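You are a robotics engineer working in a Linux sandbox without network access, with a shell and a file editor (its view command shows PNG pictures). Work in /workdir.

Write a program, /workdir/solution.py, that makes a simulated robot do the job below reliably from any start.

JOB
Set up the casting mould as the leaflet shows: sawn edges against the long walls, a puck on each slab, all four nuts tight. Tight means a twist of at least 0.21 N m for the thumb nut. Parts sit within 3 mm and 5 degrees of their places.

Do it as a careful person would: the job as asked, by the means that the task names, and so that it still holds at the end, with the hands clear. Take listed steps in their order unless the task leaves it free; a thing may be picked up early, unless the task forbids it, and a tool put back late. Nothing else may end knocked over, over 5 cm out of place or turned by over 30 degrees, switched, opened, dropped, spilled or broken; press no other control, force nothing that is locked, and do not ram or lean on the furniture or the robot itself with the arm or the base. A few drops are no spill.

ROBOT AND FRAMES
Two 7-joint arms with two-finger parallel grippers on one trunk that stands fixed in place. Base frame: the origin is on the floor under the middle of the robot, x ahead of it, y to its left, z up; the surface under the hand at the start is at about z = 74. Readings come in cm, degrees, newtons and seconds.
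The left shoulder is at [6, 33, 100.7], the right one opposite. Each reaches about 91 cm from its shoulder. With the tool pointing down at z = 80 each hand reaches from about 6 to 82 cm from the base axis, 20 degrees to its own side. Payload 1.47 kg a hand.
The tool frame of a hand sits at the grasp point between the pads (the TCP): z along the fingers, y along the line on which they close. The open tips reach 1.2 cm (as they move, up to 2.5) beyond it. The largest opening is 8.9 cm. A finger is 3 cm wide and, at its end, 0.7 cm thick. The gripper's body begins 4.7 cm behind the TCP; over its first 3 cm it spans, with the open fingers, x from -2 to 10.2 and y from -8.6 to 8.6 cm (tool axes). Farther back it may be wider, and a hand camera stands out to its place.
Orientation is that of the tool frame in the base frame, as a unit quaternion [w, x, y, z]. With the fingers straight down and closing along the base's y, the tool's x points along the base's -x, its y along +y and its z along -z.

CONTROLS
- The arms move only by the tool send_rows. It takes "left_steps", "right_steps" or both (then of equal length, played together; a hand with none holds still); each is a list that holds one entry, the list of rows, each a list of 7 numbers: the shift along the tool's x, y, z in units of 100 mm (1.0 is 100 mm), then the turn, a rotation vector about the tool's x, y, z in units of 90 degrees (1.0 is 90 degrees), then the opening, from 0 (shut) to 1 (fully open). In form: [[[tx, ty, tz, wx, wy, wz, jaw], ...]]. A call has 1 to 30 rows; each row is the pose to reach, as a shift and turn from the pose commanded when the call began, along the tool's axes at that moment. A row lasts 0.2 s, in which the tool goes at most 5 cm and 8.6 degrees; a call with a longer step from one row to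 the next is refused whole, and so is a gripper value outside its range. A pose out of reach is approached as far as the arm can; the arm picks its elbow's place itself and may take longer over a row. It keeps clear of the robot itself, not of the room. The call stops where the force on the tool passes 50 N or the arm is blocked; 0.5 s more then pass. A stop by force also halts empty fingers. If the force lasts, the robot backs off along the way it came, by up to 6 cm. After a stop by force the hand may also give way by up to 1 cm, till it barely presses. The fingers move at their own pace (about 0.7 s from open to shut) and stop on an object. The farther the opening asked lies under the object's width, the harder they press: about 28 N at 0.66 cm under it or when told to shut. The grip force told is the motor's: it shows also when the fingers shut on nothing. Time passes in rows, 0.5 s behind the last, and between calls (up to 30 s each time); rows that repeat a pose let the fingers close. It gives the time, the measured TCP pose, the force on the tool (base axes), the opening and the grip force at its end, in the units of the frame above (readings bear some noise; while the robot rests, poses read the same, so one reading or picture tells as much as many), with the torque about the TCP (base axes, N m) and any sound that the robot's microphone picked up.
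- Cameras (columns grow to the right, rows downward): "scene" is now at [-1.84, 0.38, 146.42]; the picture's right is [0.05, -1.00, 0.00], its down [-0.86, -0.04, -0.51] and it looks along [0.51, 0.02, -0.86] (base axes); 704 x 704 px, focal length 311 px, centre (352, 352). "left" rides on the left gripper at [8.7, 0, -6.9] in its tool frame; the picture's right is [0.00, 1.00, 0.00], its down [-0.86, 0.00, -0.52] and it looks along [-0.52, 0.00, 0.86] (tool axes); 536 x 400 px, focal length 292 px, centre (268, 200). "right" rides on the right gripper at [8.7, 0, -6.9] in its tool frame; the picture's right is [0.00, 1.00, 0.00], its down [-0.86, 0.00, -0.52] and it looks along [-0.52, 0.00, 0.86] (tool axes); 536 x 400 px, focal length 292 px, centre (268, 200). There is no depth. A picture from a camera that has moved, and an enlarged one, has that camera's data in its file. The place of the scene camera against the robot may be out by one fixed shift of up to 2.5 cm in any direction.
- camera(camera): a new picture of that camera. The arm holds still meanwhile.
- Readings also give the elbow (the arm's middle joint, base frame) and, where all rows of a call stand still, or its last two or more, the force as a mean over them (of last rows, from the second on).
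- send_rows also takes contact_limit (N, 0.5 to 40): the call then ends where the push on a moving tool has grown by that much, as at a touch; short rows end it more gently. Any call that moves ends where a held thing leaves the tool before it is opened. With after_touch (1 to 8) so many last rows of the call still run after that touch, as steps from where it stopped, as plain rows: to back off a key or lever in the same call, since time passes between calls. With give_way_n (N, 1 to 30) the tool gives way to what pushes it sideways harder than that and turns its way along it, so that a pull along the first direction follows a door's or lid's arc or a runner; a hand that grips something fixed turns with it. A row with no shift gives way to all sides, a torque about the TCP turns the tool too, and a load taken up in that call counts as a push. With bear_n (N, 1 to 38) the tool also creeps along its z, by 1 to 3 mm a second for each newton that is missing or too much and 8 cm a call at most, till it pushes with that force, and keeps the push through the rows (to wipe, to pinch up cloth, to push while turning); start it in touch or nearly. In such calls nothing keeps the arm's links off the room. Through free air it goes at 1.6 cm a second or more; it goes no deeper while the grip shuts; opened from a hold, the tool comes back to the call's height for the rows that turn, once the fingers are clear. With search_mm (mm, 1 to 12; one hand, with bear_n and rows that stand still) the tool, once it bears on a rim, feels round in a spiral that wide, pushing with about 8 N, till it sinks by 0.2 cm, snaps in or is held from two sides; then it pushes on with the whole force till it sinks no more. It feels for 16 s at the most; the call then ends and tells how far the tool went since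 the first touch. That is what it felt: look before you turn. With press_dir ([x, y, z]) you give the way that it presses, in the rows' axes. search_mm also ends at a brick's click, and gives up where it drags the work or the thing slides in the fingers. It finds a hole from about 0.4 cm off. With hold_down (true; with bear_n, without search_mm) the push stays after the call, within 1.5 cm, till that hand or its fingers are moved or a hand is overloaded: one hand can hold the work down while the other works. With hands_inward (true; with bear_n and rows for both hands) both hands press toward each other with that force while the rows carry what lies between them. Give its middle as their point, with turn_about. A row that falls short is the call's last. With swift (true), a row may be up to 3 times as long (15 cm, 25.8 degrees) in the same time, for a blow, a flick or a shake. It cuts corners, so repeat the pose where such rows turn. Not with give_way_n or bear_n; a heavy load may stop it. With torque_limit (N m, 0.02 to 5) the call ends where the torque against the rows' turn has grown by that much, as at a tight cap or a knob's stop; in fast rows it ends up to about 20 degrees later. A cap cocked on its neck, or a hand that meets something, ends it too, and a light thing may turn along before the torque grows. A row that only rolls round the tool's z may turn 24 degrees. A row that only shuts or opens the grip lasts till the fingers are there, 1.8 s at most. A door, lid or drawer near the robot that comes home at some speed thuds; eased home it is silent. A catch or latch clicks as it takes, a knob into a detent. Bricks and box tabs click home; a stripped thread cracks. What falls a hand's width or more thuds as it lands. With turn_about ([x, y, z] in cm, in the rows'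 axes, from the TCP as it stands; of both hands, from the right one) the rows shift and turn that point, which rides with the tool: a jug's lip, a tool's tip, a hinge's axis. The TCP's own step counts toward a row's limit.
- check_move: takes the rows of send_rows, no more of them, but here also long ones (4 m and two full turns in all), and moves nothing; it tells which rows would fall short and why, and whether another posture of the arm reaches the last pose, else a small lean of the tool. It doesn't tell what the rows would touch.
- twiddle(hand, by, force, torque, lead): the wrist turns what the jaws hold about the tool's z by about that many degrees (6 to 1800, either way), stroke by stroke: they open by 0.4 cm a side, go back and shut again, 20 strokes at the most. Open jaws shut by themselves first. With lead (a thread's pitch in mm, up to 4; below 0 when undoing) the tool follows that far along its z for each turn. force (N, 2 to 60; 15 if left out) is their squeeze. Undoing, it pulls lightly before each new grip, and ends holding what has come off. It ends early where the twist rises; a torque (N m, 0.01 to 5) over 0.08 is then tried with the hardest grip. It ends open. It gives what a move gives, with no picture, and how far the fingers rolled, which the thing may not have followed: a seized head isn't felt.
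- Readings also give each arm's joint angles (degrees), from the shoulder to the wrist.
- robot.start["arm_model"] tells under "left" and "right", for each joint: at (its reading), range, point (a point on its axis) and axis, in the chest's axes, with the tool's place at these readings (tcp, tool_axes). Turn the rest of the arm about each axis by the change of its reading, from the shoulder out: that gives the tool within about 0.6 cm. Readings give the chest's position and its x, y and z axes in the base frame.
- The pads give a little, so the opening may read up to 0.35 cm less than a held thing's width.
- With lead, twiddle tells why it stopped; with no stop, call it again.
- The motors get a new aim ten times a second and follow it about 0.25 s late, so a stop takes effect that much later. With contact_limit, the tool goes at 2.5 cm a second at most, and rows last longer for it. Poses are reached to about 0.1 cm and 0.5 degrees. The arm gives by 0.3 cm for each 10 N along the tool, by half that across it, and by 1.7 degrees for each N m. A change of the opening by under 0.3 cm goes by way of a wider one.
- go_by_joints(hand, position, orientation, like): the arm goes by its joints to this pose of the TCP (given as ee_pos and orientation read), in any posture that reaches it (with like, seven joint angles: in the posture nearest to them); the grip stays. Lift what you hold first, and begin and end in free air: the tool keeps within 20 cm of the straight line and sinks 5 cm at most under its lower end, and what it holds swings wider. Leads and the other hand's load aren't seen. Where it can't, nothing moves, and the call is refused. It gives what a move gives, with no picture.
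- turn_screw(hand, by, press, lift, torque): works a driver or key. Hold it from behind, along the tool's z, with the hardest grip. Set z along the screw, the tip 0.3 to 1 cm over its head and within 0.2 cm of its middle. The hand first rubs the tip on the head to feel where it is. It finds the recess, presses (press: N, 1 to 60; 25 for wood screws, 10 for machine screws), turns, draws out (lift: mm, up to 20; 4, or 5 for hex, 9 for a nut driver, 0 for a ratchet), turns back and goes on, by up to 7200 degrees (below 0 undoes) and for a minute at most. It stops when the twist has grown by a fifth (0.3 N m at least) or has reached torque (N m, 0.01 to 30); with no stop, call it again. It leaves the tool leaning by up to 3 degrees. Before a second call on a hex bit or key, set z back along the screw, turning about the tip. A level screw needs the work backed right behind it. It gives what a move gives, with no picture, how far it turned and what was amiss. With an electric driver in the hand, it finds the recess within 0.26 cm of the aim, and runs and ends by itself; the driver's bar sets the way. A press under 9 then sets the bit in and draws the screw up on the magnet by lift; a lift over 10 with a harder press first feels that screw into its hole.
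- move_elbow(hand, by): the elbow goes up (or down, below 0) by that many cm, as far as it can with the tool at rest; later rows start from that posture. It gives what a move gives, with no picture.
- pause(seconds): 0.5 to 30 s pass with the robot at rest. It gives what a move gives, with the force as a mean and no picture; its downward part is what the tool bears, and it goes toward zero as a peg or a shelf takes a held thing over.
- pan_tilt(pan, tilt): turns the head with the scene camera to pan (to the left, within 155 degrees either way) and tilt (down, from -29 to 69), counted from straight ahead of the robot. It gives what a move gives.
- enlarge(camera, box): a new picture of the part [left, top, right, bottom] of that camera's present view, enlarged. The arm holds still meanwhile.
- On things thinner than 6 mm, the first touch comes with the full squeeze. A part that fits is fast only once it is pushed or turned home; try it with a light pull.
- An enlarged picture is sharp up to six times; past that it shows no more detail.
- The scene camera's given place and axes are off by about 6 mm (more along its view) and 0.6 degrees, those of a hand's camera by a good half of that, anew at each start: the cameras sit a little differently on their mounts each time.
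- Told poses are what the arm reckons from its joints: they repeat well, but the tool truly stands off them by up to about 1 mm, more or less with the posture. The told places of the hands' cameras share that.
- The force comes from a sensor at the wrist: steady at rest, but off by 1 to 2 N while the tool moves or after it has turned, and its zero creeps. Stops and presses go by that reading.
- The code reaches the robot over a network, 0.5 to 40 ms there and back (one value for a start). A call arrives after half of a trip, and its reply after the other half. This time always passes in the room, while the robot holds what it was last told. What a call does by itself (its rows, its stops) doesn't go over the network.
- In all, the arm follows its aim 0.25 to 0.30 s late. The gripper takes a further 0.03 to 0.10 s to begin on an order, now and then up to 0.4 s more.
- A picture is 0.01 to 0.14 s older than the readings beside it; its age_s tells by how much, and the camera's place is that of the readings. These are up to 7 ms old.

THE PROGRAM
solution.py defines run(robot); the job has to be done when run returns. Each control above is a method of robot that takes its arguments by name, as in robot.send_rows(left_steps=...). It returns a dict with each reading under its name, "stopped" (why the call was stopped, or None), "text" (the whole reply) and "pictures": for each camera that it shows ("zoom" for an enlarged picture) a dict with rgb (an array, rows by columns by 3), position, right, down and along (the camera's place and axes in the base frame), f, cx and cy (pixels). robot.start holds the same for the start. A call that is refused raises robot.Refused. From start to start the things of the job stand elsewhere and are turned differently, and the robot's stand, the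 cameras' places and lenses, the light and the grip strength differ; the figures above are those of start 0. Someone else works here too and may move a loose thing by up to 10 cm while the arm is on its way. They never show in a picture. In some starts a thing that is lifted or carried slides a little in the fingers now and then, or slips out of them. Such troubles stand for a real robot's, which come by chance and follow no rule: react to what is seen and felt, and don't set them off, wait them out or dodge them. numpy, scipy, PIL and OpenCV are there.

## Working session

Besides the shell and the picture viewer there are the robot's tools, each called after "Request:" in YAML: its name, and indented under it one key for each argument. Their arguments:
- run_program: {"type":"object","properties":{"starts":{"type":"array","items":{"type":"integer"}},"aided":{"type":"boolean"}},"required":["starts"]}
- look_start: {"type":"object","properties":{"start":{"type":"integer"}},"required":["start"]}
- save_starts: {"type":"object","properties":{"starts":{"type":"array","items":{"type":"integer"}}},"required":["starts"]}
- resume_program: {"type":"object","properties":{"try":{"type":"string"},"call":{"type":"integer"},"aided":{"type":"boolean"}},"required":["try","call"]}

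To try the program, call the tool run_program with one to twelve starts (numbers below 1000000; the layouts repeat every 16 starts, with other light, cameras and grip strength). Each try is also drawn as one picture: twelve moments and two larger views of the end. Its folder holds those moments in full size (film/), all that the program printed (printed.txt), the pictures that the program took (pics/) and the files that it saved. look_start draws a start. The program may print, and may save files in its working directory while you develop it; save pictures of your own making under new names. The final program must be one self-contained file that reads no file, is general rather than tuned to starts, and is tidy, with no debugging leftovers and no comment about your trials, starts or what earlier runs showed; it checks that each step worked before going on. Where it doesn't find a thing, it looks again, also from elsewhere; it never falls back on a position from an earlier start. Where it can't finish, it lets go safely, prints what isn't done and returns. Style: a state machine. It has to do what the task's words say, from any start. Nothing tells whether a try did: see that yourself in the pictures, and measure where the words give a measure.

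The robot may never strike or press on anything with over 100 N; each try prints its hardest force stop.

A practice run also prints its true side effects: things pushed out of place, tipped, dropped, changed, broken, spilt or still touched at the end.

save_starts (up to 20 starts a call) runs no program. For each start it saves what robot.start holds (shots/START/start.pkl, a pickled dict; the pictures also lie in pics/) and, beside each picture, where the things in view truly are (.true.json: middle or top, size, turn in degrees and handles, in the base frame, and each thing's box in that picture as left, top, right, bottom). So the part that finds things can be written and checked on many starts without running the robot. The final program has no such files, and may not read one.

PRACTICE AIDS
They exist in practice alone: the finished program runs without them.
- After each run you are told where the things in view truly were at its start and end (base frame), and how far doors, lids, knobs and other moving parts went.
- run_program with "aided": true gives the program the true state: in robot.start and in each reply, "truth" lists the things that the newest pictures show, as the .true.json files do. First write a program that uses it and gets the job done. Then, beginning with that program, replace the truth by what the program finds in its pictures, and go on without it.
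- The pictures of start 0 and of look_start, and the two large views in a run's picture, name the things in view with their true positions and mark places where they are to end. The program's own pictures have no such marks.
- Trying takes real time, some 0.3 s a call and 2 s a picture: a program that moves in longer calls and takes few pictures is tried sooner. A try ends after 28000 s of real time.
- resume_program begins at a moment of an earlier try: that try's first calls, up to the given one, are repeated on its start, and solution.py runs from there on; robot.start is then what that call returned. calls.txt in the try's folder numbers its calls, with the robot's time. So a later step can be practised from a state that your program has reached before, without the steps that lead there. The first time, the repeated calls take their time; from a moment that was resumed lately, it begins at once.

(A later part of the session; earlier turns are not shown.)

```bash
cd /workdir && sed -n 315,375p src/30_shapes.py; cat src/45_find.py src/50_rig.py
```

```text
    tip, inner = tip_reach(gap), gap / 2
    shape = Shape("fingers", "black", [block(-1, 1, -1, 1, -12, -10)], 0.15)
    for s in (1, -1):
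        for a, b, normals in (((-1, inner, tip - 0.19), (1, inner, tip - 0.19), (-Y, Z)),
                              ((-1.44, inner, tip - 3), (-1.44, inner, tip - 0.6), (-Y, -X)),
                              ((1.5, inner + 0.87, tip - 3.3), (1.5, inner + 0.87, tip - 2.3), (X, Y)),
                              ((1.5, inner + 0.76, tip - 1.5), (1.5, inner + 0.76, tip - 0.5), (X, Y)),
                              ((1.4, inner + 0.2, tip - 0.08), (1.4, inner + 0.55, tip - 0.08), (X, Z))):
            mirror = np.array([1, s, 1])
            shape.edge(a * mirror, b * mirror, normals * mirror, tinted=(1, 1))
    return shape


HAND_CAMERA = shift(8.7, 0, -6.96) @ turn(Y, -31.2) @ turn(Z, 90)
HAND_BODY = Solids([block(-2.0, 2.9, -5.1, 5.1, -8, -4.7), block(-2.6, 3.2, -5.1, 5.1, -11, -7),
                    block(-3.5, 3.7, -5.0, 5.0, -15, -10), block(-5.5, -2.5, -1.7, 1.7, -12, -8),
                    beam((3.5, 0, -12), (9, 0, -8.5), Y, 0.7, 0.6), beam((8.95, 0, -7.3), (10.0, 0, -9.1), Y, 1.3, 1.3),
                    cylinder(0, 0, 4.2, -22, -15), block(-1, 1, -5.4, 5.4, -17.5, -15)])


@functools.lru_cache(None)
def gripper_at(millimetres):
    return Hull(Solids.joined([fingers(millimetres / 10), HAND_BODY]))


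def gripper(gap):
    return gripper_at(round(10 * float(np.clip(gap, 0, FULL_GAP))))


LONG_WALL, SHORT_WALL = long_wall(), plain_bar("short wall", "blue", 6.8, 0.5, 1.7)
RED_SLAB, YELLOW_SLAB = slab("red"), slab("yellow")
PUCK, BAR, NUT = puck(), clamp_bar(), thumb_nut()
BASE_PLATE, KIT_BOARD, LEAFLET = base_plate(), kit_board(), leaflet()
TABLE = Shape("table", None, [block(15, 130, -100, 100, -4, 0)])
SLABS = (RED_SLAB, YELLOW_SLAB)
KIT = {LONG_WALL: 2, SHORT_WALL: 3, RED_SLAB: 2, YELLOW_SLAB: 2, BAR: 2, NUT: 4, PUCK: 4}


def ways_to_lie(shape):
    """The orientations in which a shape can rest, the usual ones first."""
    if shape.round:
        sideways = [turn(Z, a) @ turn(X, 65 if shape is NUT else 80) for a in range(0, 360, 45)]
        return [np.eye(4), *sideways] + [turn(X, 180)] * (shape is NUT)
    if shape in SLABS:
        return [turn(Z, a) @ turn(X, roll) for roll in (0, 180, 90, -90) for a in (0, 180)]
    return [turn(X, roll) for roll in ((0, 180, 90, -90) if shape is LONG_WALL else (0, 90, 40, -40))]


class Body:
    """A thing at a pose."""

    def __init__(self, shape, T):
        self.shape, self.T, self.score = shape, T, 1.0

    p = property(lambda self: self.T[:3, 3])

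    def solids(self):
        return self.shape.solids.moved(self.T)

    def hull(self):
        return self.shape.hull.moved(self.T)

# ---------------------------------------------------------------------------
# Finding things in pictures
# ---------------------------------------------------------------------------

def stencil(half_x, half_y, yaw, cell, reach):
    """A turned rectangle on a grid whose rows run along x."""
    n = int(np.ceil(reach / cell))
    x, y = np.mgrid[-n:n + 1, -n:n + 1] * cell
    c, s = np.cos(np.radians(yaw)), np.sin(np.radians(yaw))
    inside = np.minimum(half_x - np.abs(c * x + s * y), half_y - np.abs(c * y - s * x))
    return np.clip(inside / cell + 0.5, 0, 1).astype(np.float32)


def lattice(*axes):
    return np.stack(np.meshgrid(*axes, indexing="ij"), -1)


def spot_plate(views):
    """The pose at which a pale rectangle of the plate's size stands out most, and by how much."""
    cell = 0.5
    grid = lattice(np.arange(25, 105, cell), np.arange(-50, 50, cell), [PLATE_TOP])[:, :, 0]
    paleness, count = np.zeros((2, *grid.shape[:2]), np.float32)
    for view in views:
        pixels = view.project(grid)
        seen, level = view.open_at(pixels), View.sample(view.rgb.min(-1), pixels)
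        if seen.any():
            paleness += seen * np.minimum(level / np.percentile(level[seen], 98), 1) ** 2
            count += seen
    paleness, known = paleness / np.maximum(count, 1), np.float32(count > 0)
    best = (-1, None)
    for yaw in range(-45, 46, 3):
        core, inner, outer = (stencil(PLATE[0] / 2 + m, PLATE[1] / 2 + m, yaw, cell, 21) for m in (-0.3, 0.3, 2.0))
        mean, square, around = (cv2.filter2D(paleness ** k, -1, area)
                                / np.maximum(cv2.filter2D(known, -1, area), least * area.sum())
                                for k, area, least in ((1, core, 0.7), (2, core, 0.7), (1, outer - inner, 0.1)))
        score = mean - around - np.sqrt(np.maximum(square - mean ** 2, 0))
        at = np.unravel_index(score.argmax(), score.shape)
        if score[at] > best[0]:
            best = (score[at], shift(grid[at]) @ turn(Z, yaw))
    return best


def balance_colours(views, plate):
    """Takes out each camera's colour cast, going by the white plate."""
    x, y, z = PLATE[0] / 2, PLATE[1] / 2, PLATE[2]
    top = lattice(np.arange(1 - x, x - 0.9, 0.5), np.arange(1 - y, y - 0.9, 0.5), [0]).reshape(-1, 3)
    front = lattice([-x], np.arange(1 - y, y - 0.9, 0.25), [-z / 2]).reshape(-1, 3)
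    points = apply(plate.T, np.vstack([top, front]))
    for camera in {view.camera for view in views}:
        samples = np.vstack([View.sample(v.rgb, v.project(points))[v.shows(points, plate.solids())]
                             for v in views if v.camera is camera])
        samples = samples[(samples.max(1) < 240) & (samples.min(1) > 40)]
        if len(samples) > 20:
            camera.balance = np.median(samples[:, 1:2] / samples, 0).astype(np.float32)
    for view in views:
        view.masks.clear()


def calibrate(views, plate, bodies=(), stages=FINE):
    """Fits the plate, the bodies and the cameras' mounts; a hand's camera also sees its open fingers."""
    own_fingers, close_ups = Body(finger_outline(FULL_GAP), shift(1000 * Z)), []
    cameras = list(dict.fromkeys(view.camera for view in views))
    for camera in cameras:
        for view in [v.twin() for v in views if v.camera is camera and camera.name != "scene"][:2]:
            view.told, view.blockers = own_fingers.T @ HAND_CAMERA, Solids()
            view.own, view.jitter = np.zeros(6), np.full(6, 0.01)
            close_ups.append(view)
            if not camera.mount.any():
                fit([view], [], [], ((0.6, True), (0.3, True), (0.1, True)), [own_fingers], mounts=[camera])
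    freedoms = [Freedom(plate, [1, 1, 0.01, 0.01, 0.01, 3])] + [loose(b, 0.3) for b in bodies]
    fit(views + close_ups, freedoms, [plate, *bodies], stages, [own_fingers], stages is FINE, cameras)


def align_head(view, seen_at, plate, board):
    """Shifts the head's camera so that the plate, which it saw at `seen_at`, comes to where the hands saw it."""
    head, tries = view.camera, []
    for slip in np.arange(-2.0, 2.1, 0.67):
        head.mount[:] = np.r_[(plate.p - seen_at + slip * X) @ view.told[:3, :3], 0, 0, 0]
        outlines = fit([view], [], [plate], ((0.5, False), (0.3, False)) + FINE, [plate, board], False, [head])
        tries.append((sum(o.matched(0.06) for o in outlines), head.mount.copy()))
    head.mount[:] = max(tries, key=lambda pair: pair[0])[1]


def silhouettes(view, bodies):
    """An image that holds, for each pixel, the number of the last of the bodies to cover it (0: none)."""
    image, eye = np.zeros(view.size[::-1], np.float32), inv(view.T)
    for number, body in enumerate(bodies, 1):
        corners = apply(body.T, body.shape.corners[:8] if body.shape is BASE_PLATE else body.shape.corners)
        if apply(eye, corners)[:, 2].min() > 0.5:
            outline = cv2.convexHull(view.project(corners).round().astype(np.int32))
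            cv2.fillConvexPoly(image, outline, number)
            cv2.polylines(image, [outline], True, number, 3)
    return image


def evidence(view, shape, scenery):
    """Two images: where the view shows the shape's colour, and how much each pixel tells."""
    known = sorted((b for b in scenery if b.shape.colour), key=lambda b: (b.shape is not BASE_PLATE, b.p[2]))
    cover, shown = silhouettes(view, known), view.mask(shape.colour).copy()
    weight = np.ones_like(shown)
    for number, body in enumerate(known, 1):
        here = cover == number
        if shape is NUT and body.shape is RED_SLAB:
            shown[here] = view.mask("scarlet")[here]
        elif body.shape.colour == shape.colour or (shape is BAR and body.shape is BASE_PLATE):
            weight[here] = 0
        elif body.shape is not BASE_PLATE:
            weight[here] = np.maximum(shown[here], 0.3)
    return np.dstack([shown * weight, weight])


def likely_places(views, shape, scenery, area, count):
    """Poses (the long axis along x) at which the views agree on something of the shape's colour and size."""
    cell = 0.4
    (x0, y0), (x1, y1), top = area
    grid = lattice(np.arange(x0, x1, cell), np.arange(y0, y1, cell), np.arange(TABLE_TOP + 0.5, top, 0.6))
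    votes = np.zeros(grid.shape[:3] + (2,), np.float32)
    for view in views:
        pixels = view.project(grid)
        votes += View.sample(evidence(view, shape, scenery), pixels) * view.open_at(pixels)[..., None]
    filled = ramp(votes[..., 0] / (votes[..., 1] + 0.5), 0.4, 0.85)
    candidates, solids = filled > 0, Solids.joined([b.solids() for b in scenery])
    clearance = np.concatenate([solids.distance(some) for some in np.array_split(grid[candidates], 20)])
    filled[candidates] *= (clearance > 0.3) & (clearance < 2 * shape.half[1:].max() + 0.8)
    plan = filled if shape.round else filled.max(2)
    half_x, half_y = shape.half[0], np.mean(shape.half[1:]) if shape is SHORT_WALL else 0.9 * shape.half[1]
    yaws = [0] if shape.round else np.arange(0, 180, 40 / half_x)
    scores = []
    for yaw in yaws:
        inner, outer = (stencil(half_x + m, half_y + m, yaw, cell, half_x + 2) for m in (-0.15, 0.9))
        kernel = inner / inner.sum() - (0.8 if shape.round else 0.4) * (outer - inner) / np.sum(outer - inner)
        scores.append(np.atleast_3d(cv2.filter2D(plan, -1, kernel, borderType=cv2.BORDER_CONSTANT)).max(2))
    scores, places = np.array(scores), []
    while len(places) < count and scores.max() > 0.12:
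        k, i, j = np.unravel_index(scores.argmax(), scores.shape)
        T = shift(*grid[i, j, 0, :2], 0) @ turn(Z, yaws[k])
        x, y, _ = np.moveaxis(apply(inv(T), grid[:, :, 0]), -1, 0)
        inside = (np.abs(x) < half_x + 0.3) & (np.abs(y) < half_y + 0.5)
        scores[:, inside] = 0
        mass = filled[inside] ** 4
        if mass.sum() > 0.01:
            heights = mass @ grid[0, 0, :, 2] / (mass.sum(1) + 1e-6)
            along, weight = x[inside], mass.sum(1)
            level = np.average(heights, weights=weight)
            slope = np.sum(weight * along * (heights - level)) / np.sum(weight * (along ** 2 + 2))
            places.append(raised(T, level) @ turn(Y, 0 if shape.round else -np.degrees(np.arctan(slope))))
    return places


def loose(body, scale=1.0):
    """The freedom of a thing that may lie any way."""
    turns = [30, 30, 0.01] if body.shape.round else [20, 10, 10]
    return Freedom(body, scale * np.array([1.5, 1.5, 1.5, *turns]), body.T)


def best_views(views, body, scenery, count=5):
    """The views that show the most of a body."""
    others = Solids.joined([b.solids() for b in scenery if b is not body])
    points = apply(body.T, body.shape.point[::5]) + 0.3 * Z
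    worth = [v.shows(points, others).mean() * (v.f / np.linalg.norm(v.T[:3, 3] - body.p)) ** 0.3 for v in views]
    return [views[k] for k in np.argsort(worth)[::-1][:count] if worth[k] > 0.3]


def identify(views, shape, place, scenery):
    """Tries each way in which the shape may lie at a place. Returns the best score and body."""
    scenery = [b for b in scenery if b.solids().distance(place[None, :3, 3])[0] < shape.half[0] + 8]
    views, best = best_views(views, Body(shape, place), scenery), (0.0, None)
    for number, way in enumerate(ways_to_lie(shape) if views else ()):
        if best[0] > SURE and number % (1 if len(shape.flips) == 4 or shape.round else 2) == 0:
            break
        body = Body(shape, place @ way)
        twins = [view.twin() for view in views]
        fit(views, [loose(body)], scenery, ROUGH + FINE[:1], jitter=False)
        fit(twins, [loose(body, 0.3)], scenery, FINE[:2])
        best = max(best, (agreement(twins, [body], scenery)[0], body), key=lambda pair: pair[0])
    return best


SURE, LIKELY = 0.85, 0.55


def find(views, shape, scenery, area, count):
    """Up to `count` more things of a shape, within an area given as two corners and a top."""
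    found = []
    for place in likely_places(views, shape, scenery, area, count + 3):
        if sum(score > SURE - 0.1 for score, _ in found) >= count:
            break
        score, body = identify(views, shape, place, scenery + [b for _, b in found])
        if score > LIKELY and all(body.hull().gap(b.hull()) > -0.48 for b in scenery if b.shape is not KIT_BOARD):
            found = [(s, b) for s, b in found if s >= score or body.hull().gap(b.hull()) > -0.01]
            if all(np.linalg.norm(body.p - b.p) > 0.8 and body.hull().gap(b.hull()) > -0.4 for _, b in found):
                found.append((score, body))
    found.sort(key=lambda pair: -pair[0])
    for score, body in found:
        body.score = score
    return [body for _, body in found[:count]]


def find_leaflet(view, plate, board):
    """The leaflet, from the corners of the largest white patch behind the board, or None."""
    white = np.uint8((view.mask("white") > 0.5) & (silhouettes(view, [board, plate]) == 0))
    for operation, size in ((cv2.MORPH_CLOSE, 3), (cv2.MORPH_OPEN, 5)):
        white = cv2.morphologyEx(white, operation, np.ones((size, size)))
    count, labels, stats, _ = cv2.connectedComponentsWithStats(white)
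    if count < 2:
        return None
    pixels = np.argwhere(labels == 1 + stats[1:, cv2.CC_STAT_AREA].argmax())[:, ::-1]
    corners = pixels[(pixels @ [[-1, 1, 1, -1], [-1, -1, 1, 1]]).argmax(0)]

    def placed(q):
        return shift(q[0], q[1], TABLE_TOP) @ turn(Z, q[2])

    result = least_squares(lambda q: np.ravel(view.project(apply(placed(q), LEAFLET.face)) - corners) * 100 / view.f,
                           [board.p[0] + BOARD[1], board.p[1], 0], loss="soft_l1", f_scale=0.5)
    return Body(LEAFLET, placed(result.x)) if np.median(np.abs(result.fun)) < 2.5 else None

# ---------------------------------------------------------------------------
# The robot: arms, moves and pictures
# ---------------------------------------------------------------------------

ROWS_PER_CALL = 30
CRUISE_LEVELS = TABLE_TOP + np.array([0, 5.8, 8, 10.3, 12, 16, 22])
SWING_LEVEL = TABLE_TOP + 16


class Trouble(Exception):
    """A step did not go as planned."""


def anywhere(joints):
    return True


def line(A, B, step=4.0, spin=8.0):
    """Poses from A (left out) to B, at most `step` cm and `spin` degrees apart."""
    distance, degrees = apart(A, B)
    n = int(max(1, np.ceil(distance / step), np.ceil(degrees / spin)))
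    return [between(A, B, k / n) for k in range(1, n + 1)]


def sweep(A, B, long_way=False, bow=np.zeros(3)):
    """Poses from A (left out) to B that begin and end gently and bow out by the vector `bow`."""
    _, _, z, w = Rotation.from_matrix((B @ inv(A))[:3, :3]).as_quat(canonical=True)
    twist = np.degrees(2 * np.arctan2(z, w))
    twist -= long_way * np.copysign(360, twist)
    tilt, way = rotvec(turn(Z, -twist) @ B @ inv(A)), B[:3, 3] - A[:3, 3]
    rows = max((np.linalg.norm(way) + np.pi * np.linalg.norm(bow)) / 4.6, (abs(twist) + np.linalg.norm(tilt)) / 8.2)
    if rows < 0.01:
        return []
    speeds = np.r_[0.25, 0.6, np.ones(max(0, int(np.ceil(rows - 1.7)))), 0.6, 0.25]
    return [pose((turn(Z, s * twist) @ turn(tilt, s) @ A)[:3, :3], A[:3, 3] + s * way + np.sin(np.pi * s) * bow)
            for s in np.cumsum(speeds) / speeds.sum()]


def backed(T, distance):
    return T @ shift(0, 0, -distance)


class Arm:
    def __init__(self, name, start):
        self.name, self.camera = name, Camera(name)
        self.kinematics = Kinematics(start["arm_model"][name], start["chest position"])
        self.side = self.kinematics.side
        self.rest = tool_pose(self.kinematics.shoulder + [30, 16 * self.side, 1], -20 * self.side, 10)
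        self.held, self.grip = None, None
        self.read(start)
        self.jaw = self.gap

    def read(self, reply):
        w, *xyz = reply[f"{self.name}_orientation"]
        self.T = pose(Rotation.from_quat([*xyz, w]).as_matrix(), reply[f"{self.name}_ee_pos"])
        self.gap, self.squeeze = reply[f"{self.name}_finger_gap"], reply[f"{self.name}_grip_force"]
        self.force, self.torque, self.joints = (np.array(reply[f"{self.name}_{key}"], float)
                                                for key in ("wrist_force", "torque", "joint angles"))
        if self.held:
            self.held.T = self.T @ self.grip

    def take(self, body):
        self.held, self.grip = body, inv(self.T) @ body.T

    def load(self):
        """The gripper with what it holds, in the tool's frame."""
        return Hull.joined([gripper(self.gap)] + ([self.held.shape.hull.moved(self.grip)] if self.held else []))

    def links(self):
        return Solids([rod(a - 0.6 * r * unit(b - a), b + 0.6 * r * unit(b - a), r)
                       for a, b, r in self.kinematics.links(self.joints)])

    def after(self, joints, path):
        """The joint angles at the end of a path, or None if the arm can't follow it."""
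        passed = self.kinematics.follow(joints, path)
        return np.vstack([joints, passed])[-1] if len(passed) == len(path) else None

    def inward(self, point):
        return unit((self.kinematics.shoulder - point) * [1, 1, 0])

    def above(self, T):
        """A pose near T that is high enough for a swing."""
        rise = max(0, SWING_LEVEL - self.load().moved(T).points[:, 2].min())
        options = [shift(rise * (Z + share * self.inward(T[:3, 3]))) @ T for share in (0, 0.5, 1)]
        return options[np.argmin(np.minimum(self.kinematics.strain(options), 50) + [0, 0.2, 0.5])]


class Rig:
    def __init__(self, robot):
        self.robot = robot
        self.arms = self.left, self.right = Arm("left", robot.start), Arm("right", robot.start)
        self.head = Camera("scene")
        self.overview = None

    def other(self, arm):
        return self.right if arm is self.left else self.left

    def call(self, control, **arguments):
        try:
            reply = getattr(self.robot, control)(**arguments)
        except self.robot.Refused as refusal:
            raise Trouble(f"{control} was refused: {refusal}") from None
        for arm in self.arms:
            if f"{arm.name}_ee_pos" in reply:
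                arm.read(reply)
        return reply

    def play(self, paths, **options):
        """Takes each arm through its list of poses. Returns why that ended early, or None."""
        count = max(len(path) for path in paths.values())
        for first in range(0, count, ROWS_PER_CALL):
            steps = {}
            for arm, path in paths.items():
                poses = (list(path) + [path[-1]] * (count - len(path)))[first:first + ROWS_PER_CALL]
                jaw = float(np.clip(arm.jaw / FULL_GAP, 0, 1))
                rows = [to_vector(inv(arm.T) @ T) / [10, 10, 10, 90, 90, 90] for T in poses]
                steps[f"{arm.name}_steps"] = [[row.tolist() + [jaw] for row in rows]]
            stopped = self.call("send_rows", **steps, **options)["stopped"]
            if stopped:
                return stopped
        return None

    def move(self, arm, goal, step=4.0, **options):
        return self.play({arm: line(arm.T, goal, step)}, **options)

    def set_jaw(self, arm, gap):
        arm.jaw = gap
        self.play({arm: [arm.T] * 2})

    def drive(self, paths, **options):
        """Like play, but the arms have to get through."""
        stopped = self.play({arm: path or [arm.T] for arm, path in paths.items()}, **options)
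        if stopped:
            raise Trouble(stopped)
        if any(path and apart(arm.T, path[-1])[0] > 1.0 for arm, path in paths.items()):
            raise Trouble("a move fell short")

    def route(self, arm, joints, start, goal, load, obstacles, onward=anywhere):
        """A way for the load that is free, as low and as straight as can be, or None.

        `onward` tells whether the arm can go on from the joint angles that it ends with.
        """
        other = self.other(arm)
        obstacles = Hull.joined([obstacles, gripper(other.gap).moved(other.T)])
        other_links = other.kinematics.balls(other.joints)
        ends = [load.moved(T) for T in (start, goal)]
        end_gaps = [hull.gap(obstacles) for hull in ends]
        inward, tried = arm.inward((start[:3, 3] + goal[:3, 3]) / 2), set()

        def clear(T):
            hull = load.moved(T)
            away = [np.linalg.norm((hull.points - end.points)[:, :2], axis=1).min() for end in ends]
            return hull.gap(obstacles, 1.6) > min(1.5, *(gap - 0.15 + 0.15 * d for gap, d in zip(end_gaps, away)))

        for bow, long_way in itertools.product((0, 5, 12, -8, 22), (False, True)):
            failures = 0
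            for level in CRUISE_LEVELS[int(apart(start, goal)[0] > 8):]:
                rises = [max(0, level - hull.points[:, 2].min()) for hull in ends]
                if (bow, long_way, *rises) in tried or failures > 1:
                    continue
                tried.add((bow, long_way, *rises))
                A, B = (shift(rise * Z + max(0, rise - 4) * 0.06 * max(bow, 0) * inward) @ T
                        for rise, T in zip(rises, (start, goal)))
                path = sweep(start, A) + sweep(A, B, long_way, bow * inward) + sweep(B, goal)
                if not all(map(clear, path)):
                    continue
                passed = np.vstack([joints, arm.kinematics.follow(joints, path)])
                if (len(passed) > len(path) and onward(passed[-1])
                        and all(gap_between_balls(arm.kinematics.balls(q), other_links) > 0 for q in passed[1::2])):
                    return path
                failures += 1
        return None

    def glide(self, arm, goal, obstacles, onward=anywhere):
        """Goes to the goal round the obstacles, out of the present posture. Tells whether there was a way."""
        path = self.route(arm, arm.joints, arm.T, goal, arm.load(), obstacles, onward)
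        if path:
            self.drive({arm: path})
        return path is not None

    def posture_for(self, arm, goal, obstacles, onward=anywhere):
        """Joint angles above the goal from which the arm can come down to it and go on, or None."""
        high = arm.above(goal)
        postures, strains = arm.kinematics.postures(high)
        for k in np.argsort(strains[0])[[0, 2, 3, 5]]:
            if np.isfinite(strains[0, k]):
                joints = arm.after(postures[0, k], sweep(high, goal))
                if joints is not None and onward(joints):
                    return postures[0, k]
        return None

    def travel(self, arm, goal, obstacles, onward=anywhere):
        """Goes up, swings over into a fresh posture, and comes down to the goal."""
        distance, degrees = apart(arm.T, goal)
        if (arm.held or (distance < 12 and degrees < 45)) and self.glide(arm, goal, obstacles, onward):
            return
        posture = self.posture_for(arm, goal, obstacles, onward)
        if posture is not None:
            rise = sweep(arm.T, arm.above(arm.T))
            if rise:
                self.play({arm: rise})
            if not self.swing(arm, posture, obstacles):
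                if self.swing(arm, arm.kinematics.joints(arm.rest), obstacles) or self.glide(arm, arm.rest, obstacles):
                    self.swing(arm, posture, obstacles)
        if not self.glide(arm, goal, obstacles):
            raise Trouble(f"no free way for the {arm.name} hand")

    def park(self, arm, obstacles):
        if apart(arm.T, arm.rest)[0] > 1:
            self.travel(arm, arm.rest, obstacles)

    def swing(self, arm, joints, obstacles):
        """Goes by the joints into a posture, if that way is free. Tells whether it did."""
        poses = [arm.kinematics.forward(q)[2] for q in np.linspace(arm.joints, joints, 12)]
        if any(arm.load().moved(T).gap(obstacles) < 2 for T in poses[1:]):
            return False
        *xyz, w = Rotation.from_matrix(poses[-1][:3, :3]).as_quat().tolist()
        try:
            self.call("go_by_joints", hand=arm.name, position=poses[-1][:3, 3].tolist(), orientation=[w, *xyz],
                      like=joints.tolist())
        except Trouble:
            return False
        return apart(arm.T, poses[-1])[0] < 1.5

    def view_of(self, picture, camera):
        parts = [solids for arm in self.arms
                 for solids in (gripper(arm.gap).solids.moved(arm.T).grown(0.25), arm.links())]
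        view = View(picture, camera, Solids.joined(parts))
        for arm in self.arms:
            if camera is arm.camera:
                view.told = arm.T @ HAND_CAMERA
        return view

    def snap(self, camera):
        view = self.view_of(self.call("camera", camera=camera.name)["pictures"][camera.name], camera)
        if camera is self.head:
            self.overview = view
        return view

    def zoom(self, points):
        """An enlarged picture from the head that takes in these points."""
        size = self.overview.size
        pixels = self.overview.project(points)
        side = int(np.clip(np.ptp(pixels, axis=0).max() + 8, size.min() / 6, size.min()))
        left, top = np.clip((pixels.min(0) + pixels.max(0) - side) / 2, 0, size - side).astype(int).tolist()
        reply = self.call("enlarge", camera="scene", box=[left, top, left + side, top + side])
        return self.view_of(reply["pictures"]["zoom"], self.head)
```

```bash
cd /workdir && cat src/55_bench.py src/60_plan.py src/62_choose.py
```

```text
# ---------------------------------------------------------------------------
# What is known of the bench
# ---------------------------------------------------------------------------

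WALL_HEIGHT = 2 * LONG_WALL.half[2]
BAR_TOP = WALL_HEIGHT + 2 * BAR.half[2]


@dataclasses.dataclass(eq=False)
class Slot:
    """A part's place on the plate; `entry` is how far it slides down between guides to get there."""
    name: str
    shape: Shape
    T: np.ndarray
    entry: float
    body: Body = None
    done: bool = False


def leaflet_slots():
    """The places of the parts, in the order of the leaflet's steps."""
    rows, sides = {"far": 1, "near": -1}, {"left": 1, "right": -1}
    quarters = [(f"{row} {side}", rows[row], sides[side]) for row in rows for side in sides]
    slab_x, slab_top = STUD_X - LONG_WALL.half[1] - RED_SLAB.half[1], 2 * RED_SLAB.half[2]
    slots = []

    def add(where, shape, x, y, bottom, yaw, entry):
        slots.append(Slot(f"{where} {shape.name}", shape, shift(x, y, bottom + shape.half[2]) @ turn(Z, yaw), entry))

    for row, a in rows.items():
        add(row, LONG_WALL, a * STUD_X, 0, 0, a * 90, STUD_HEIGHT)
    for side, b in (("left", 1), ("middle", 0), ("right", -1)):
        add(side, SHORT_WALL, 0, b * GROOVE_STEP, 0, 0, WALL_HEIGHT)
    for where, a, b in quarters:
        add(where, YELLOW_SLAB if a == b else RED_SLAB, a * slab_x, b * STUD_Y, 0, a * 90, WALL_HEIGHT)
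    for where, a, b in quarters:
        add(where, PUCK, a * (slab_x + 0.1), b * STUD_Y, slab_top, 0, 0)
    for side in ("right", "left"):
        add(side, BAR, 0, sides[side] * STUD_Y, WALL_HEIGHT, 0, STUD_HEIGHT - WALL_HEIGHT)
    for where, a, b in quarters:
        add(where, NUT, a * STUD_X, b * STUD_Y, BAR_TOP, 0, STUD_HEIGHT - BAR_TOP)
    return slots


def levelled(T):
    """The pose turned so that its most nearly vertical axis is vertical."""
    axis = T[:3, np.abs(T[2, :3]).argmax()]
    axis = axis * np.sign(axis[2])
    return turned_about(T, T[:3, 3], unit(np.cross(axis, Z)), angle(axis, Z))


def on_its_side(body):
    """Whether a part has to be turned over before it can go into the mould."""
    return min(angle((body.T @ flip)[:3, 2], Z) for flip in body.shape.flips) > 50


class Bench:
    def __init__(self):
        self.slots, self.parts = leaflet_slots(), []
        self.table = Body(TABLE, shift(0, 0, TABLE_TOP))
        self.plate = self.board = self.leaflet = None

    def assembly(self):
        return [self.plate] + [slot.body for slot in self.slots if slot.body]

    def loose_parts(self, shape=None):
        return [b for b in self.parts if b not in self.assembly() and shape in (None, b.shape)]

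    def scenery(self, *without):
        return [b for b in (self.table, self.board, self.leaflet, self.plate, *self.parts) if b and b not in without]

    def obstacles(self, *without):
        return Hull.joined([b.hull() for b in self.scenery(*without)])

    def settle(self, body):
        """Lays a part that was seen nearly flat on the table, the board or the plate exactly so, if nothing props it."""
        corners, T = body.shape.corners, levelled(body.T)
        around = self.obstacles(body).near(body.p, body.shape.half[0] + 4)
        if body.shape.round and abs(T[2, 2]) < 0.5:
            T = body.T
        for level in (TABLE_TOP, BOARD_TOP, BOARD_TOP + RAIL_HEIGHT, PLATE_TOP):
            flat = raised(T, level - apply(T, corners)[:, 2].min())
            change = np.abs(apply(flat, corners) - apply(body.T, corners))[:, 2].max()
            borne = around.solids.distance(np.r_[body.p[:2], level - 0.3][None])[0] < 0
            if change < 0.25 or (change < 0.8 and borne and body.shape.hull.moved(flat).gap(around) > -0.1):
                body.T = flat
                return
        body.T = raised(body.T, -np.clip(body.hull().gap(around), -0.2, 0.3))

    def pose_of(self, slot):
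        return self.plate.T @ slot.T

    def site_of(self, body):
        if body.shape.round and abs(body.T[2, 2]) < 0.9999:
            body.T = body.T @ turn(Z, heading(body.T[2, :2]))
        return Site(body.shape, body.T, self.obstacles(body), entry=4.0)

    def site_in(self, slot, body=None):
        """Where the part is let go: a slab short of its wall, to leave room for a finger, and a nut on its stud."""
        T, poses, costs = self.pose_of(slot), [], []
        if slot.shape in SLABS:
            for short, tilt in itertools.product((1.6, 1.9, 2.2, 2.6, 3.2, 4.0), (0, 5, 10, 15)):
                U = T @ shift(0, short, 0)
                U = turned_about(U, U[:3, 3], self.plate.T[:3, 1], -tilt)
                poses.append(raised(U, PLATE_TOP - apply(U, slot.shape.corners)[:, 2].min()))
                costs.append(0.3 * short + (tilt / 12) ** 2)
        site = Site(slot.shape, poses or [T], self.obstacles(body), slot.entry, costs or 0.0, (0.5, 0.25))
        site.origin = T
        return site

    def site_before(self, slot):
        """Where a long wall can stand on the plate for both hands to take it by its ends."""
        shorts = np.arange(4.0, 2 * STUD_X - 2.2, 1.4)
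        poses = [self.plate.T @ slot.T @ shift(0, short, 0) for short in shorts]
        return Site(slot.shape, poses, self.obstacles(), STUD_HEIGHT, 0.05 * shorts)

    def stage_for(self, body, ways=(np.eye(4),)):
        """The free spots on the board and the plate."""
        shape, obstacles, poses, costs = body.shape, self.obstacles(body), [], []
        yaws = [0] if shape.round and len(ways) == 1 else range(0, 180 if len(shape.flips) == 4 else 360, 20)
        spots = [(apply(self.board.T, (x, y, 0)), self.board) for x in np.arange(-19, 9, 2.5) for y in range(-39, 40, 3)]
        if not shape.round:
            spots += [(apply(self.plate.T, (x, y, 0)), self.plate) for x in (-3, -1.5, 0) for y in np.arange(-2, 3) * 3.125]
        for spot, support in spots:
            if shape.round and np.linalg.norm(spot - body.p) > 25:
                continue
            around, floor = obstacles.near(spot, shape.half[0] + 5), support.solids().subset([0])
            for yaw, way in itertools.product(yaws, ways):
                T = shift(spot) @ turn(Z, yaw) @ way
                T = raised(T, spot[2] - apply(T, shape.corners)[:, 2].min())
                feet = np.c_[apply(T, shape.corners)[:, :2], np.full(len(shape.corners), spot[2] - 0.7)]
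                if floor.distance(feet).max() < -0.6 and shape.hull.moved(raised(T, 0.6)).gap(around, 0.6) > 0.55:
                    poses.append(T)
                    costs.append(0.01 * np.linalg.norm(spot - body.p))
        return Site(shape, poses, obstacles, costs=costs)

    def air_for(self, body):
        """Poses above the board at which the hands can meet."""
        spots = itertools.product((-17, -8), (-12, 0, 12), (13, 19))
        poses = [shift(self.board.p[0] + x, y, TABLE_TOP + z) @ turn(Z, side * yaw) @ turn(X, roll) for x, y, z in spots
                 for side in (1, -1) for yaw in (65, 90, 115) for roll in range(0, 360, 30)]
        return Site(body.shape, poses, self.obstacles(body), 0, [0.1 * (T[2, 3] - TABLE_TOP - 13) for T in poses], (1.0,), True)

# ---------------------------------------------------------------------------
# Planning how a part gets from where it lies to its place
# ---------------------------------------------------------------------------

STANDOFF = 7.0
LEAST_GAP = 0.1
EASY = 4.0


def grip_pose(width, lean, along, height):
    """The tool pose, facing +x, that has the finger tips at `along` and their lowest corner at `height`."""
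    T, tip = tool_pose((0, 0, 0), 0, lean), tip_reach(width)
    touch, corner = apply(T, [(-np.sin(np.radians(lean)), 0, tip), (-np.sign(lean) * PAD_HALF_WIDTH, 0, tip)])
    return shift(along - touch[0], 0, height - corner[2]) @ T


def round_grips(shape):
    radius, top = shape.half[0], shape.half[2]
    barrel = np.linspace(KNOB_FOOT if shape is NUT else -top, top, 20)[:, None] * Z
    for lean, along, floor in itertools.product((-30, -15, 0, 15, 30, 38, 45, 52, 60), (0, 0.4, -0.4, 0.8, -0.8),
                                                (0.3, -0.3)):
        T = grip_pose(2 * radius, lean, along, floor - top)
        x, _, z = apply(inv(T), barrel).T
        cover = np.mean((np.abs(x) < PAD_HALF_WIDTH - 0.2) & (z < tip_reach(2 * radius) - 0.1))
        if cover > 0.35 and (lean in (-30, -15, 45, 60) or (along, floor) == (0, 0.3)):
            yield T, 2 * radius, 3 * (1 - cover) ** 2 + abs(along) + ((lean - 15) / 40) ** 2


def long_grips(shape):
    length, slab = shape.half[0], shape in SLABS
    places = (0.5, -3.9, 3.0) if slab else np.array([0, 0.18, -0.18, 0.36, -0.36, 0.6, -0.6]) * length
    heft = {LONG_WALL: 0.09, BAR: 0.12, SHORT_WALL: 0.05}.get(shape, 0.2)
    taken = []
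    for up, ahead in itertools.product((Z, -Z, Y, -Y), (X, -X)):
        frame = pose(np.column_stack([ahead, np.cross(up, ahead), up]))
        if any(np.allclose(flip @ frame, other, atol=1e-6) for flip in shape.flips for other in taken):
            continue
        taken.append(frame)
        height, width = 2 * abs(up @ shape.half), 2 * abs(frame[:3, 1] @ shape.half)
        floors = [height - 2.3] if height > 3 else [0.25, 0.75 if slab else height / 2]
        for lean, along, floor in itertools.product((0, 15, 28, 40, 50), places, floors):
            span, middle = width, 0
            if slab and up[2]:
                edge = np.interp(along + np.linspace(-1.2, 1.2, 7), np.linspace(-length, length, len(LIVE_EDGE)), LIVE_EDGE)
                span, middle = edge.max() + shape.half[1], (edge.max() - shape.half[1]) / 2
            T = shift(along, middle, 0) @ frame @ grip_pose(span, lean, 0, floor - height / 2)
            if Hull(HAND_BODY).moved(T).gap(shape.hull) > 0.4:
                yield T, span, heft * along ** 2 + (lean / 45) ** 2 / (height - floor) + 0.5 / (height - floor)


class Grips:
    """The ways to hold a shape (tool poses in its frame), and the turns that leave it the same."""

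    def __init__(self, shape):
        self.T, self.width, self.cost = map(np.array, zip(*(round_grips if shape.round else long_grips)(shape)))
        spins = range(0, 360, 15 if shape.round else 360)
        self.flips = np.array([flip @ turn(Z, spin) for flip in shape.flips for spin in spins])


grips_for = functools.lru_cache(None)(Grips)


@dataclasses.dataclass
class Hold:
    """A hand on a part at a site."""
    arm: Arm
    site: object
    part: np.ndarray
    flip: np.ndarray
    grip: np.ndarray
    width: float
    opening: float
    cost: float

    tool = property(lambda self: self.part @ self.flip @ self.grip)


class Site:
    """Poses at which a part lies or may be put, and how well each hand can hold it there."""

    def __init__(self, shape, poses, obstacles, entry=1.0, costs=0.0, margins=(1.0, 0.6, 0.35), aloft=False):
        self.shape, self.grips, self.poses = shape, grips_for(shape), np.reshape(poses, (-1, 4, 4))
        self.obstacles, self.entry, self.margins, self.aloft = obstacles, entry, margins, aloft
        self.costs, self.origin = np.broadcast_to(costs, len(self.poses)), None
        for name in ("strains", "surroundings", "opening", "hold"):
            setattr(self, name, functools.lru_cache(None)(getattr(self, name)))

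    def strains(self, arm):
        """Cost by pose, flip and grip, as far as the arm's reach goes."""
        tools = self.poses[:, None, None] @ (self.grips.flips[:, None] @ self.grips.T)
        steep = tools[..., 2, 2] < (0.1 if self.aloft else -0.35)
        usable = steep & (self.aloft | (np.abs(tools[..., 2, 1]) < (0.15 if self.shape.round else 0.8)))
        strains = np.full(usable.shape, np.inf)
        strains[usable] = np.concatenate([arm.kinematics.strain(raised(some, self.entry / 2))
                                          for some in np.array_split(tools[usable], 1 + usable.sum() // 2000)])
        return strains + self.costs[:, None, None]

    def surroundings(self, index):
        return self.obstacles.near(self.poses[index, :3, 3], self.shape.half[0] + 22)

    def opening(self, index, flip, grip):
        """How wide the hand can be opened there and what the lack of room costs, or None."""
        T, width = self.poses[index] @ self.grips.flips[flip] @ self.grips.T[grip], self.grips.width[grip]
        around = self.surroundings(index)
        if gripper(width).moved(T).gap(around, 0.2) < LEAST_GAP:
            return None
        for rank, margin in enumerate(self.margins):
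            hand = gripper(width + 2 * margin + 0.2)
            if all(hand.moved(backed(T, d)).gap(around, 0.2) > LEAST_GAP for d in (0, 1.5, 4, STANDOFF)):
                level = unit(T[:3, 0] * [1, 1, 0])
                tight = any(hand.moved(shift(d * level) @ T).gap(around, 0.2) < LEAST_GAP for d in (0.4, -0.4))
                cramped = Hull(HAND_BODY).moved(T).gap(around, 0.6) < 0.5
                return min(width + 2 * margin, FULL_GAP), 0.35 * rank ** 2 + 1.5 * tight + 1.5 * cramped
        return None

    def make_hold(self, arm, index, flip, grip):
        room = self.opening(index, flip, grip)
        return room and Hold(arm, self, self.poses[index], self.grips.flips[flip], self.grips.T[grip],
                             self.grips.width[grip], room[0], room[1] + self.strains(arm)[index, flip, grip])

    def hold(self, arm, grip, index=None):
        """The best hold with this grip, at one pose or at any, or None."""
        strains, best = self.strains(arm)[:, :, grip], None
        for i, flip in ranked(strains if index is None else strains[[index]]):
            i = i if index is None else index
            if best and best.cost <= strains[i, flip] + 0.05:
                break
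            hold = self.make_hold(arm, i, flip, grip)
            best = hold if hold and (not best or hold.cost < best.cost) else best
        return best

    def hold_costs(self, arm):
        holds = [self.hold(arm, grip) for grip in range(len(self.grips.T))]
        return np.array([hold.cost if hold else np.inf for hold in holds]) + self.grips.cost


def ranked(costs):
    """The indices of the finite costs, the least first."""
    order = np.argsort(costs, axis=None)[:np.isfinite(costs).sum()]
    return zip(*(axis.tolist() for axis in np.unravel_index(order, costs.shape)))


@dataclasses.dataclass
class Carry:
    """One hand takes the part from one hold to the next."""
    pick: Hold
    put: Hold
    cost: float

    arm = property(lambda self: self.pick.arm)


def carries(arms, source, target, source_index=None, target_index=None, most=6):
    """The best ways to take the part from one site to another in one grip."""
    grips, found = source.grips, []
    bounds = np.array([grips.cost + sum((site.strains(arm).min(0) if i is None else site.strains(arm)[i]).min(0)
                                        for site, i in ((source, source_index), (target, target_index)))
                       for arm in arms])
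    for k, grip in ranked(bounds):
        if len(found) >= most and bounds[k, grip] > found[0].cost:
            break
        pick = source.hold(arms[k], grip, source_index)
        put = pick and target.hold(arms[k], grip, target_index)
        if put:
            found = sorted(found + [Carry(pick, put, pick.cost + put.cost + grips.cost[grip])], key=lambda c: c.cost)
    return found[:most]


def by_way_of(arms, source, stage, target, most=4):
    """Pairs of carries that set the part down on the way, to grip it anew."""
    bounds = sum(np.min([(stage.strains(arm).min(1) + site.hold_costs(arm)).min(1) for arm in arms], 0)
                 for site in (source, target))
    found = []
    for (index,) in itertools.islice(ranked(bounds), 60):
        if len(found) >= most and bounds[index] > total_cost(found[0]) - 0.3:
            break
        plan = carries(arms, source, stage, None, index, 1) + carries(arms, stage, target, index, None, 1)
        if len(plan) == 2:
            found = sorted(found + [plan], key=total_cost)
    return found[:most]


def hand_to_hand(arms, source, air, target, most=4):
    """Pairs of carries between which the part goes from one hand to the other."""
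    grips, found = source.grips, []
    takes = grips.flips[:, None] @ grips.T
    for giver, taker in (arms, arms[::-1]):
        give_costs, take_costs = source.hold_costs(giver), target.hold_costs(taker)
        if not (np.isfinite(give_costs).any() and np.isfinite(take_costs).any()):
            continue
        bounds = np.full((len(grips.T), *takes.shape[:2]), np.inf)
        for (first,) in ranked(give_costs):
            strain = (air.strains(giver)[:, 0, first, None, None] + air.strains(taker)).min(0)
            spaced = np.abs(takes[..., 0, 3] - grips.T[first, 0, 3]) > 2 * PAD_HALF_WIDTH + 0.7
            bounds[first][spaced] = (give_costs[first] + take_costs + strain)[spaced]
        count = 0
        for first, flip, second in ranked(bounds):
            if count >= most:
                break
            hands = (grips.T[first], grips.width[first]), (takes[flip, second], grips.width[second])
            if not all(gripper(w + 2).moved(backed(T, d)).gap(gripper(v).moved(U), 1) > 0.6
                       for (T, w), (U, v) in (hands, hands[::-1]) for d in (0, 2, STANDOFF)):
                continue
            strains = air.strains(giver)[:, 0, first] + air.strains(taker)[:, flip, second]
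            for (index,) in itertools.islice(ranked(strains), 25):
                give, take = air.make_hold(giver, index, 0, first), air.make_hold(taker, index, flip, second)
                if give and take and arms_apart(give, take):
                    found.append([Carry(source.hold(giver, first), give, give_costs[first] + give.cost),
                                  Carry(take, target.hold(taker, second), take_costs[second] + take.cost)])
                    count += 1
                    break
    return sorted(found, key=total_cost)


def arms_apart(*holds):
    kinematics = [hold.arm.kinematics for hold in holds]
    return gap_between_balls(*(k.balls(k.joints(hold.tool)) for k, hold in zip(kinematics, holds))) > 4


def total_cost(plan):
    return sum(carry.cost for carry in plan) + 2.5 * (len(plan) - 1)
HOVER = 0.7


def hover_over(hold):
    return hold.tool if hold.site.aloft else raised(hold.tool, hold.site.entry + HOVER)


class Planner:
    def __init__(self, rig, bench):
        self.rig, self.bench = rig, bench

    def can_put(self, hold):
        """A test of whether the arm, hovering with the part, can lower it and draw back."""
        path = line(hover_over(hold), hold.tool) + line(hold.tool, backed(hold.tool, STANDOFF))
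        return lambda joints: hold.arm.after(joints, path) is not None

    def can_carry(self, carry):
        """A test of whether the arm, standing off from the part, can get through the whole carry."""
        arm, pick, put = carry.arm, carry.pick, carry.put
        lifted = pick.tool if pick.site.aloft else raised(pick.tool, 1.5)
        load = Hull.joined([gripper(pick.width), pick.site.shape.hull.moved(inv(pick.grip))])

        def test(joints):
            joints = arm.after(joints, line(backed(pick.tool, STANDOFF), pick.tool) + [lifted])
            return joints is not None and self.rig.route(arm, joints, lifted, hover_over(put), load,
                                                         pick.site.obstacles, self.can_put(put)) is not None
        return test

    def first_workable(self, options):
        for body, plan in sorted(options, key=lambda option: total_cost(option[1])):
            if all(self.rig.posture_for(c.arm, backed(c.pick.tool, STANDOFF), c.pick.site.obstacles, self.can_carry(c))
                   is not None for c in plan):
                return body, plan
        return None

    def plan(self, slot):
        """A loose part for the slot, the carries that bring it there or nearer, and the site that is aimed at."""
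        arms, bench = self.rig.arms, self.bench
        sources = {body: bench.site_of(body) for body in bench.loose_parts(slot.shape)}
        target = bench.site_in(slot)

        def direct():
            return [(body, [carry]) for body, source in sources.items() for carry in carries(arms, source, target)]

        if slot.shape is LONG_WALL and slot.T[0, 3] > 0 and min(target.hold_costs(arm).min() for arm in arms) > 2.5:
            target = bench.site_before(slot)
        choice = self.first_workable([option for option in direct() if total_cost(option[1]) < EASY])
        if choice:
            return *choice, target
        options, stages = direct(), {}
        for body, source in sources.items():
            stages[body] = bench.stage_for(body)
            if on_its_side(body) and not slot.shape.round:
                options += [(body, plan) for plan in hand_to_hand(arms, source, bench.air_for(body), target)]
            elif len(stages[body].poses):
                options += [(body, plan) for plan in by_way_of(arms, source, stages[body], target)]
        choice = self.first_workable(options)
        for body, source in sources.items():
            if not choice and slot.shape.round:
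                lying = bench.stage_for(body, [turn(Y, 90), turn(Y, -90)])
                choice = self.first_workable([(body, [carry]) for carry in carries(arms, source, lying)])
            elif not choice and len(stages[body].poses):
                choice = self.first_workable([(body, plan) for plan in
                                              hand_to_hand(arms, source, bench.air_for(body), stages[body])])
        if not choice:
            raise Trouble(f"no way to bring a {slot.shape.name} to its place")
        return *choice, target

    def push(self, slot):
        """An arm, and the poses from and to which its shut fingers push a slab against its wall."""
        slab, home, obstacles = slot.body, self.bench.pose_of(slot), self.bench.obstacles(slot.body)
        around, way = obstacles.near(slab.p, 30), -home[:3, 1]
        gap, hand, tip = (home[:3, 3] - slab.p) @ way, gripper(0), tip_reach(0)
        starts, costs = [], []
        for facing, lean, tilt, floor, along in itertools.product((0, 180), (0, 15, 28, 40), (0, 7, 14, 21), (0.4, 0.9),
                                                                  (0.4, -0.6, 1.4)):
            T = pose(home[:3, :3]) @ tool_pose((0, 0, 0), facing, lean)
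            T = turn(self.bench.plate.T[:3, 1], -tilt) @ T
            T = shift(apply(slab.T, (along, 0, 0)) - apply(T, (-np.sin(np.radians(lean)), 0, tip))) @ T
            starts.append(raised(shift(-3 * way) @ T, PLATE_TOP + floor - hand.moved(T).points[:, 2].min()))
            costs.append((lean / 40) ** 2 + (tilt / 15) ** 2 + floor + abs(along - 0.4))
        arms = self.rig.arms
        strains = np.array([np.maximum(*(arm.kinematics.strain(shift(d * way + 2 * Z) @ np.array(starts)) for d in (0, gap)))
                            for arm in arms])
        for k, index in ranked(strains + costs):
            options = (shift(-d * way) @ starts[index] for d in np.arange(-0.6, 2.0, 0.1))
            clearance, start = max(((min(hand.moved(T).gap(slab.hull()), 0.5,
                                         hand.moved(raised(T, 0.15)).gap(around)), T) for T in options), key=lambda o: o[0])
            end, high = shift((gap + clearance + 0.6) * way) @ start, raised(start, WALL_HEIGHT + 1)
            path = line(high, start, 1.5) + line(start, shift(-0.6 * way) @ end, 1.0)
            if clearance > 0.17 and all(hand.moved(T).gap(around) > 0.17 for T in path):
                def onward(joints):
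                    return arms[k].after(joints, path + [end]) is not None
                if self.rig.posture_for(arms[k], high, obstacles, onward) is not None:
                    return arms[k], high, start, end, onward
        raise Trouble(f"no room to push the {slot.name} home")
```

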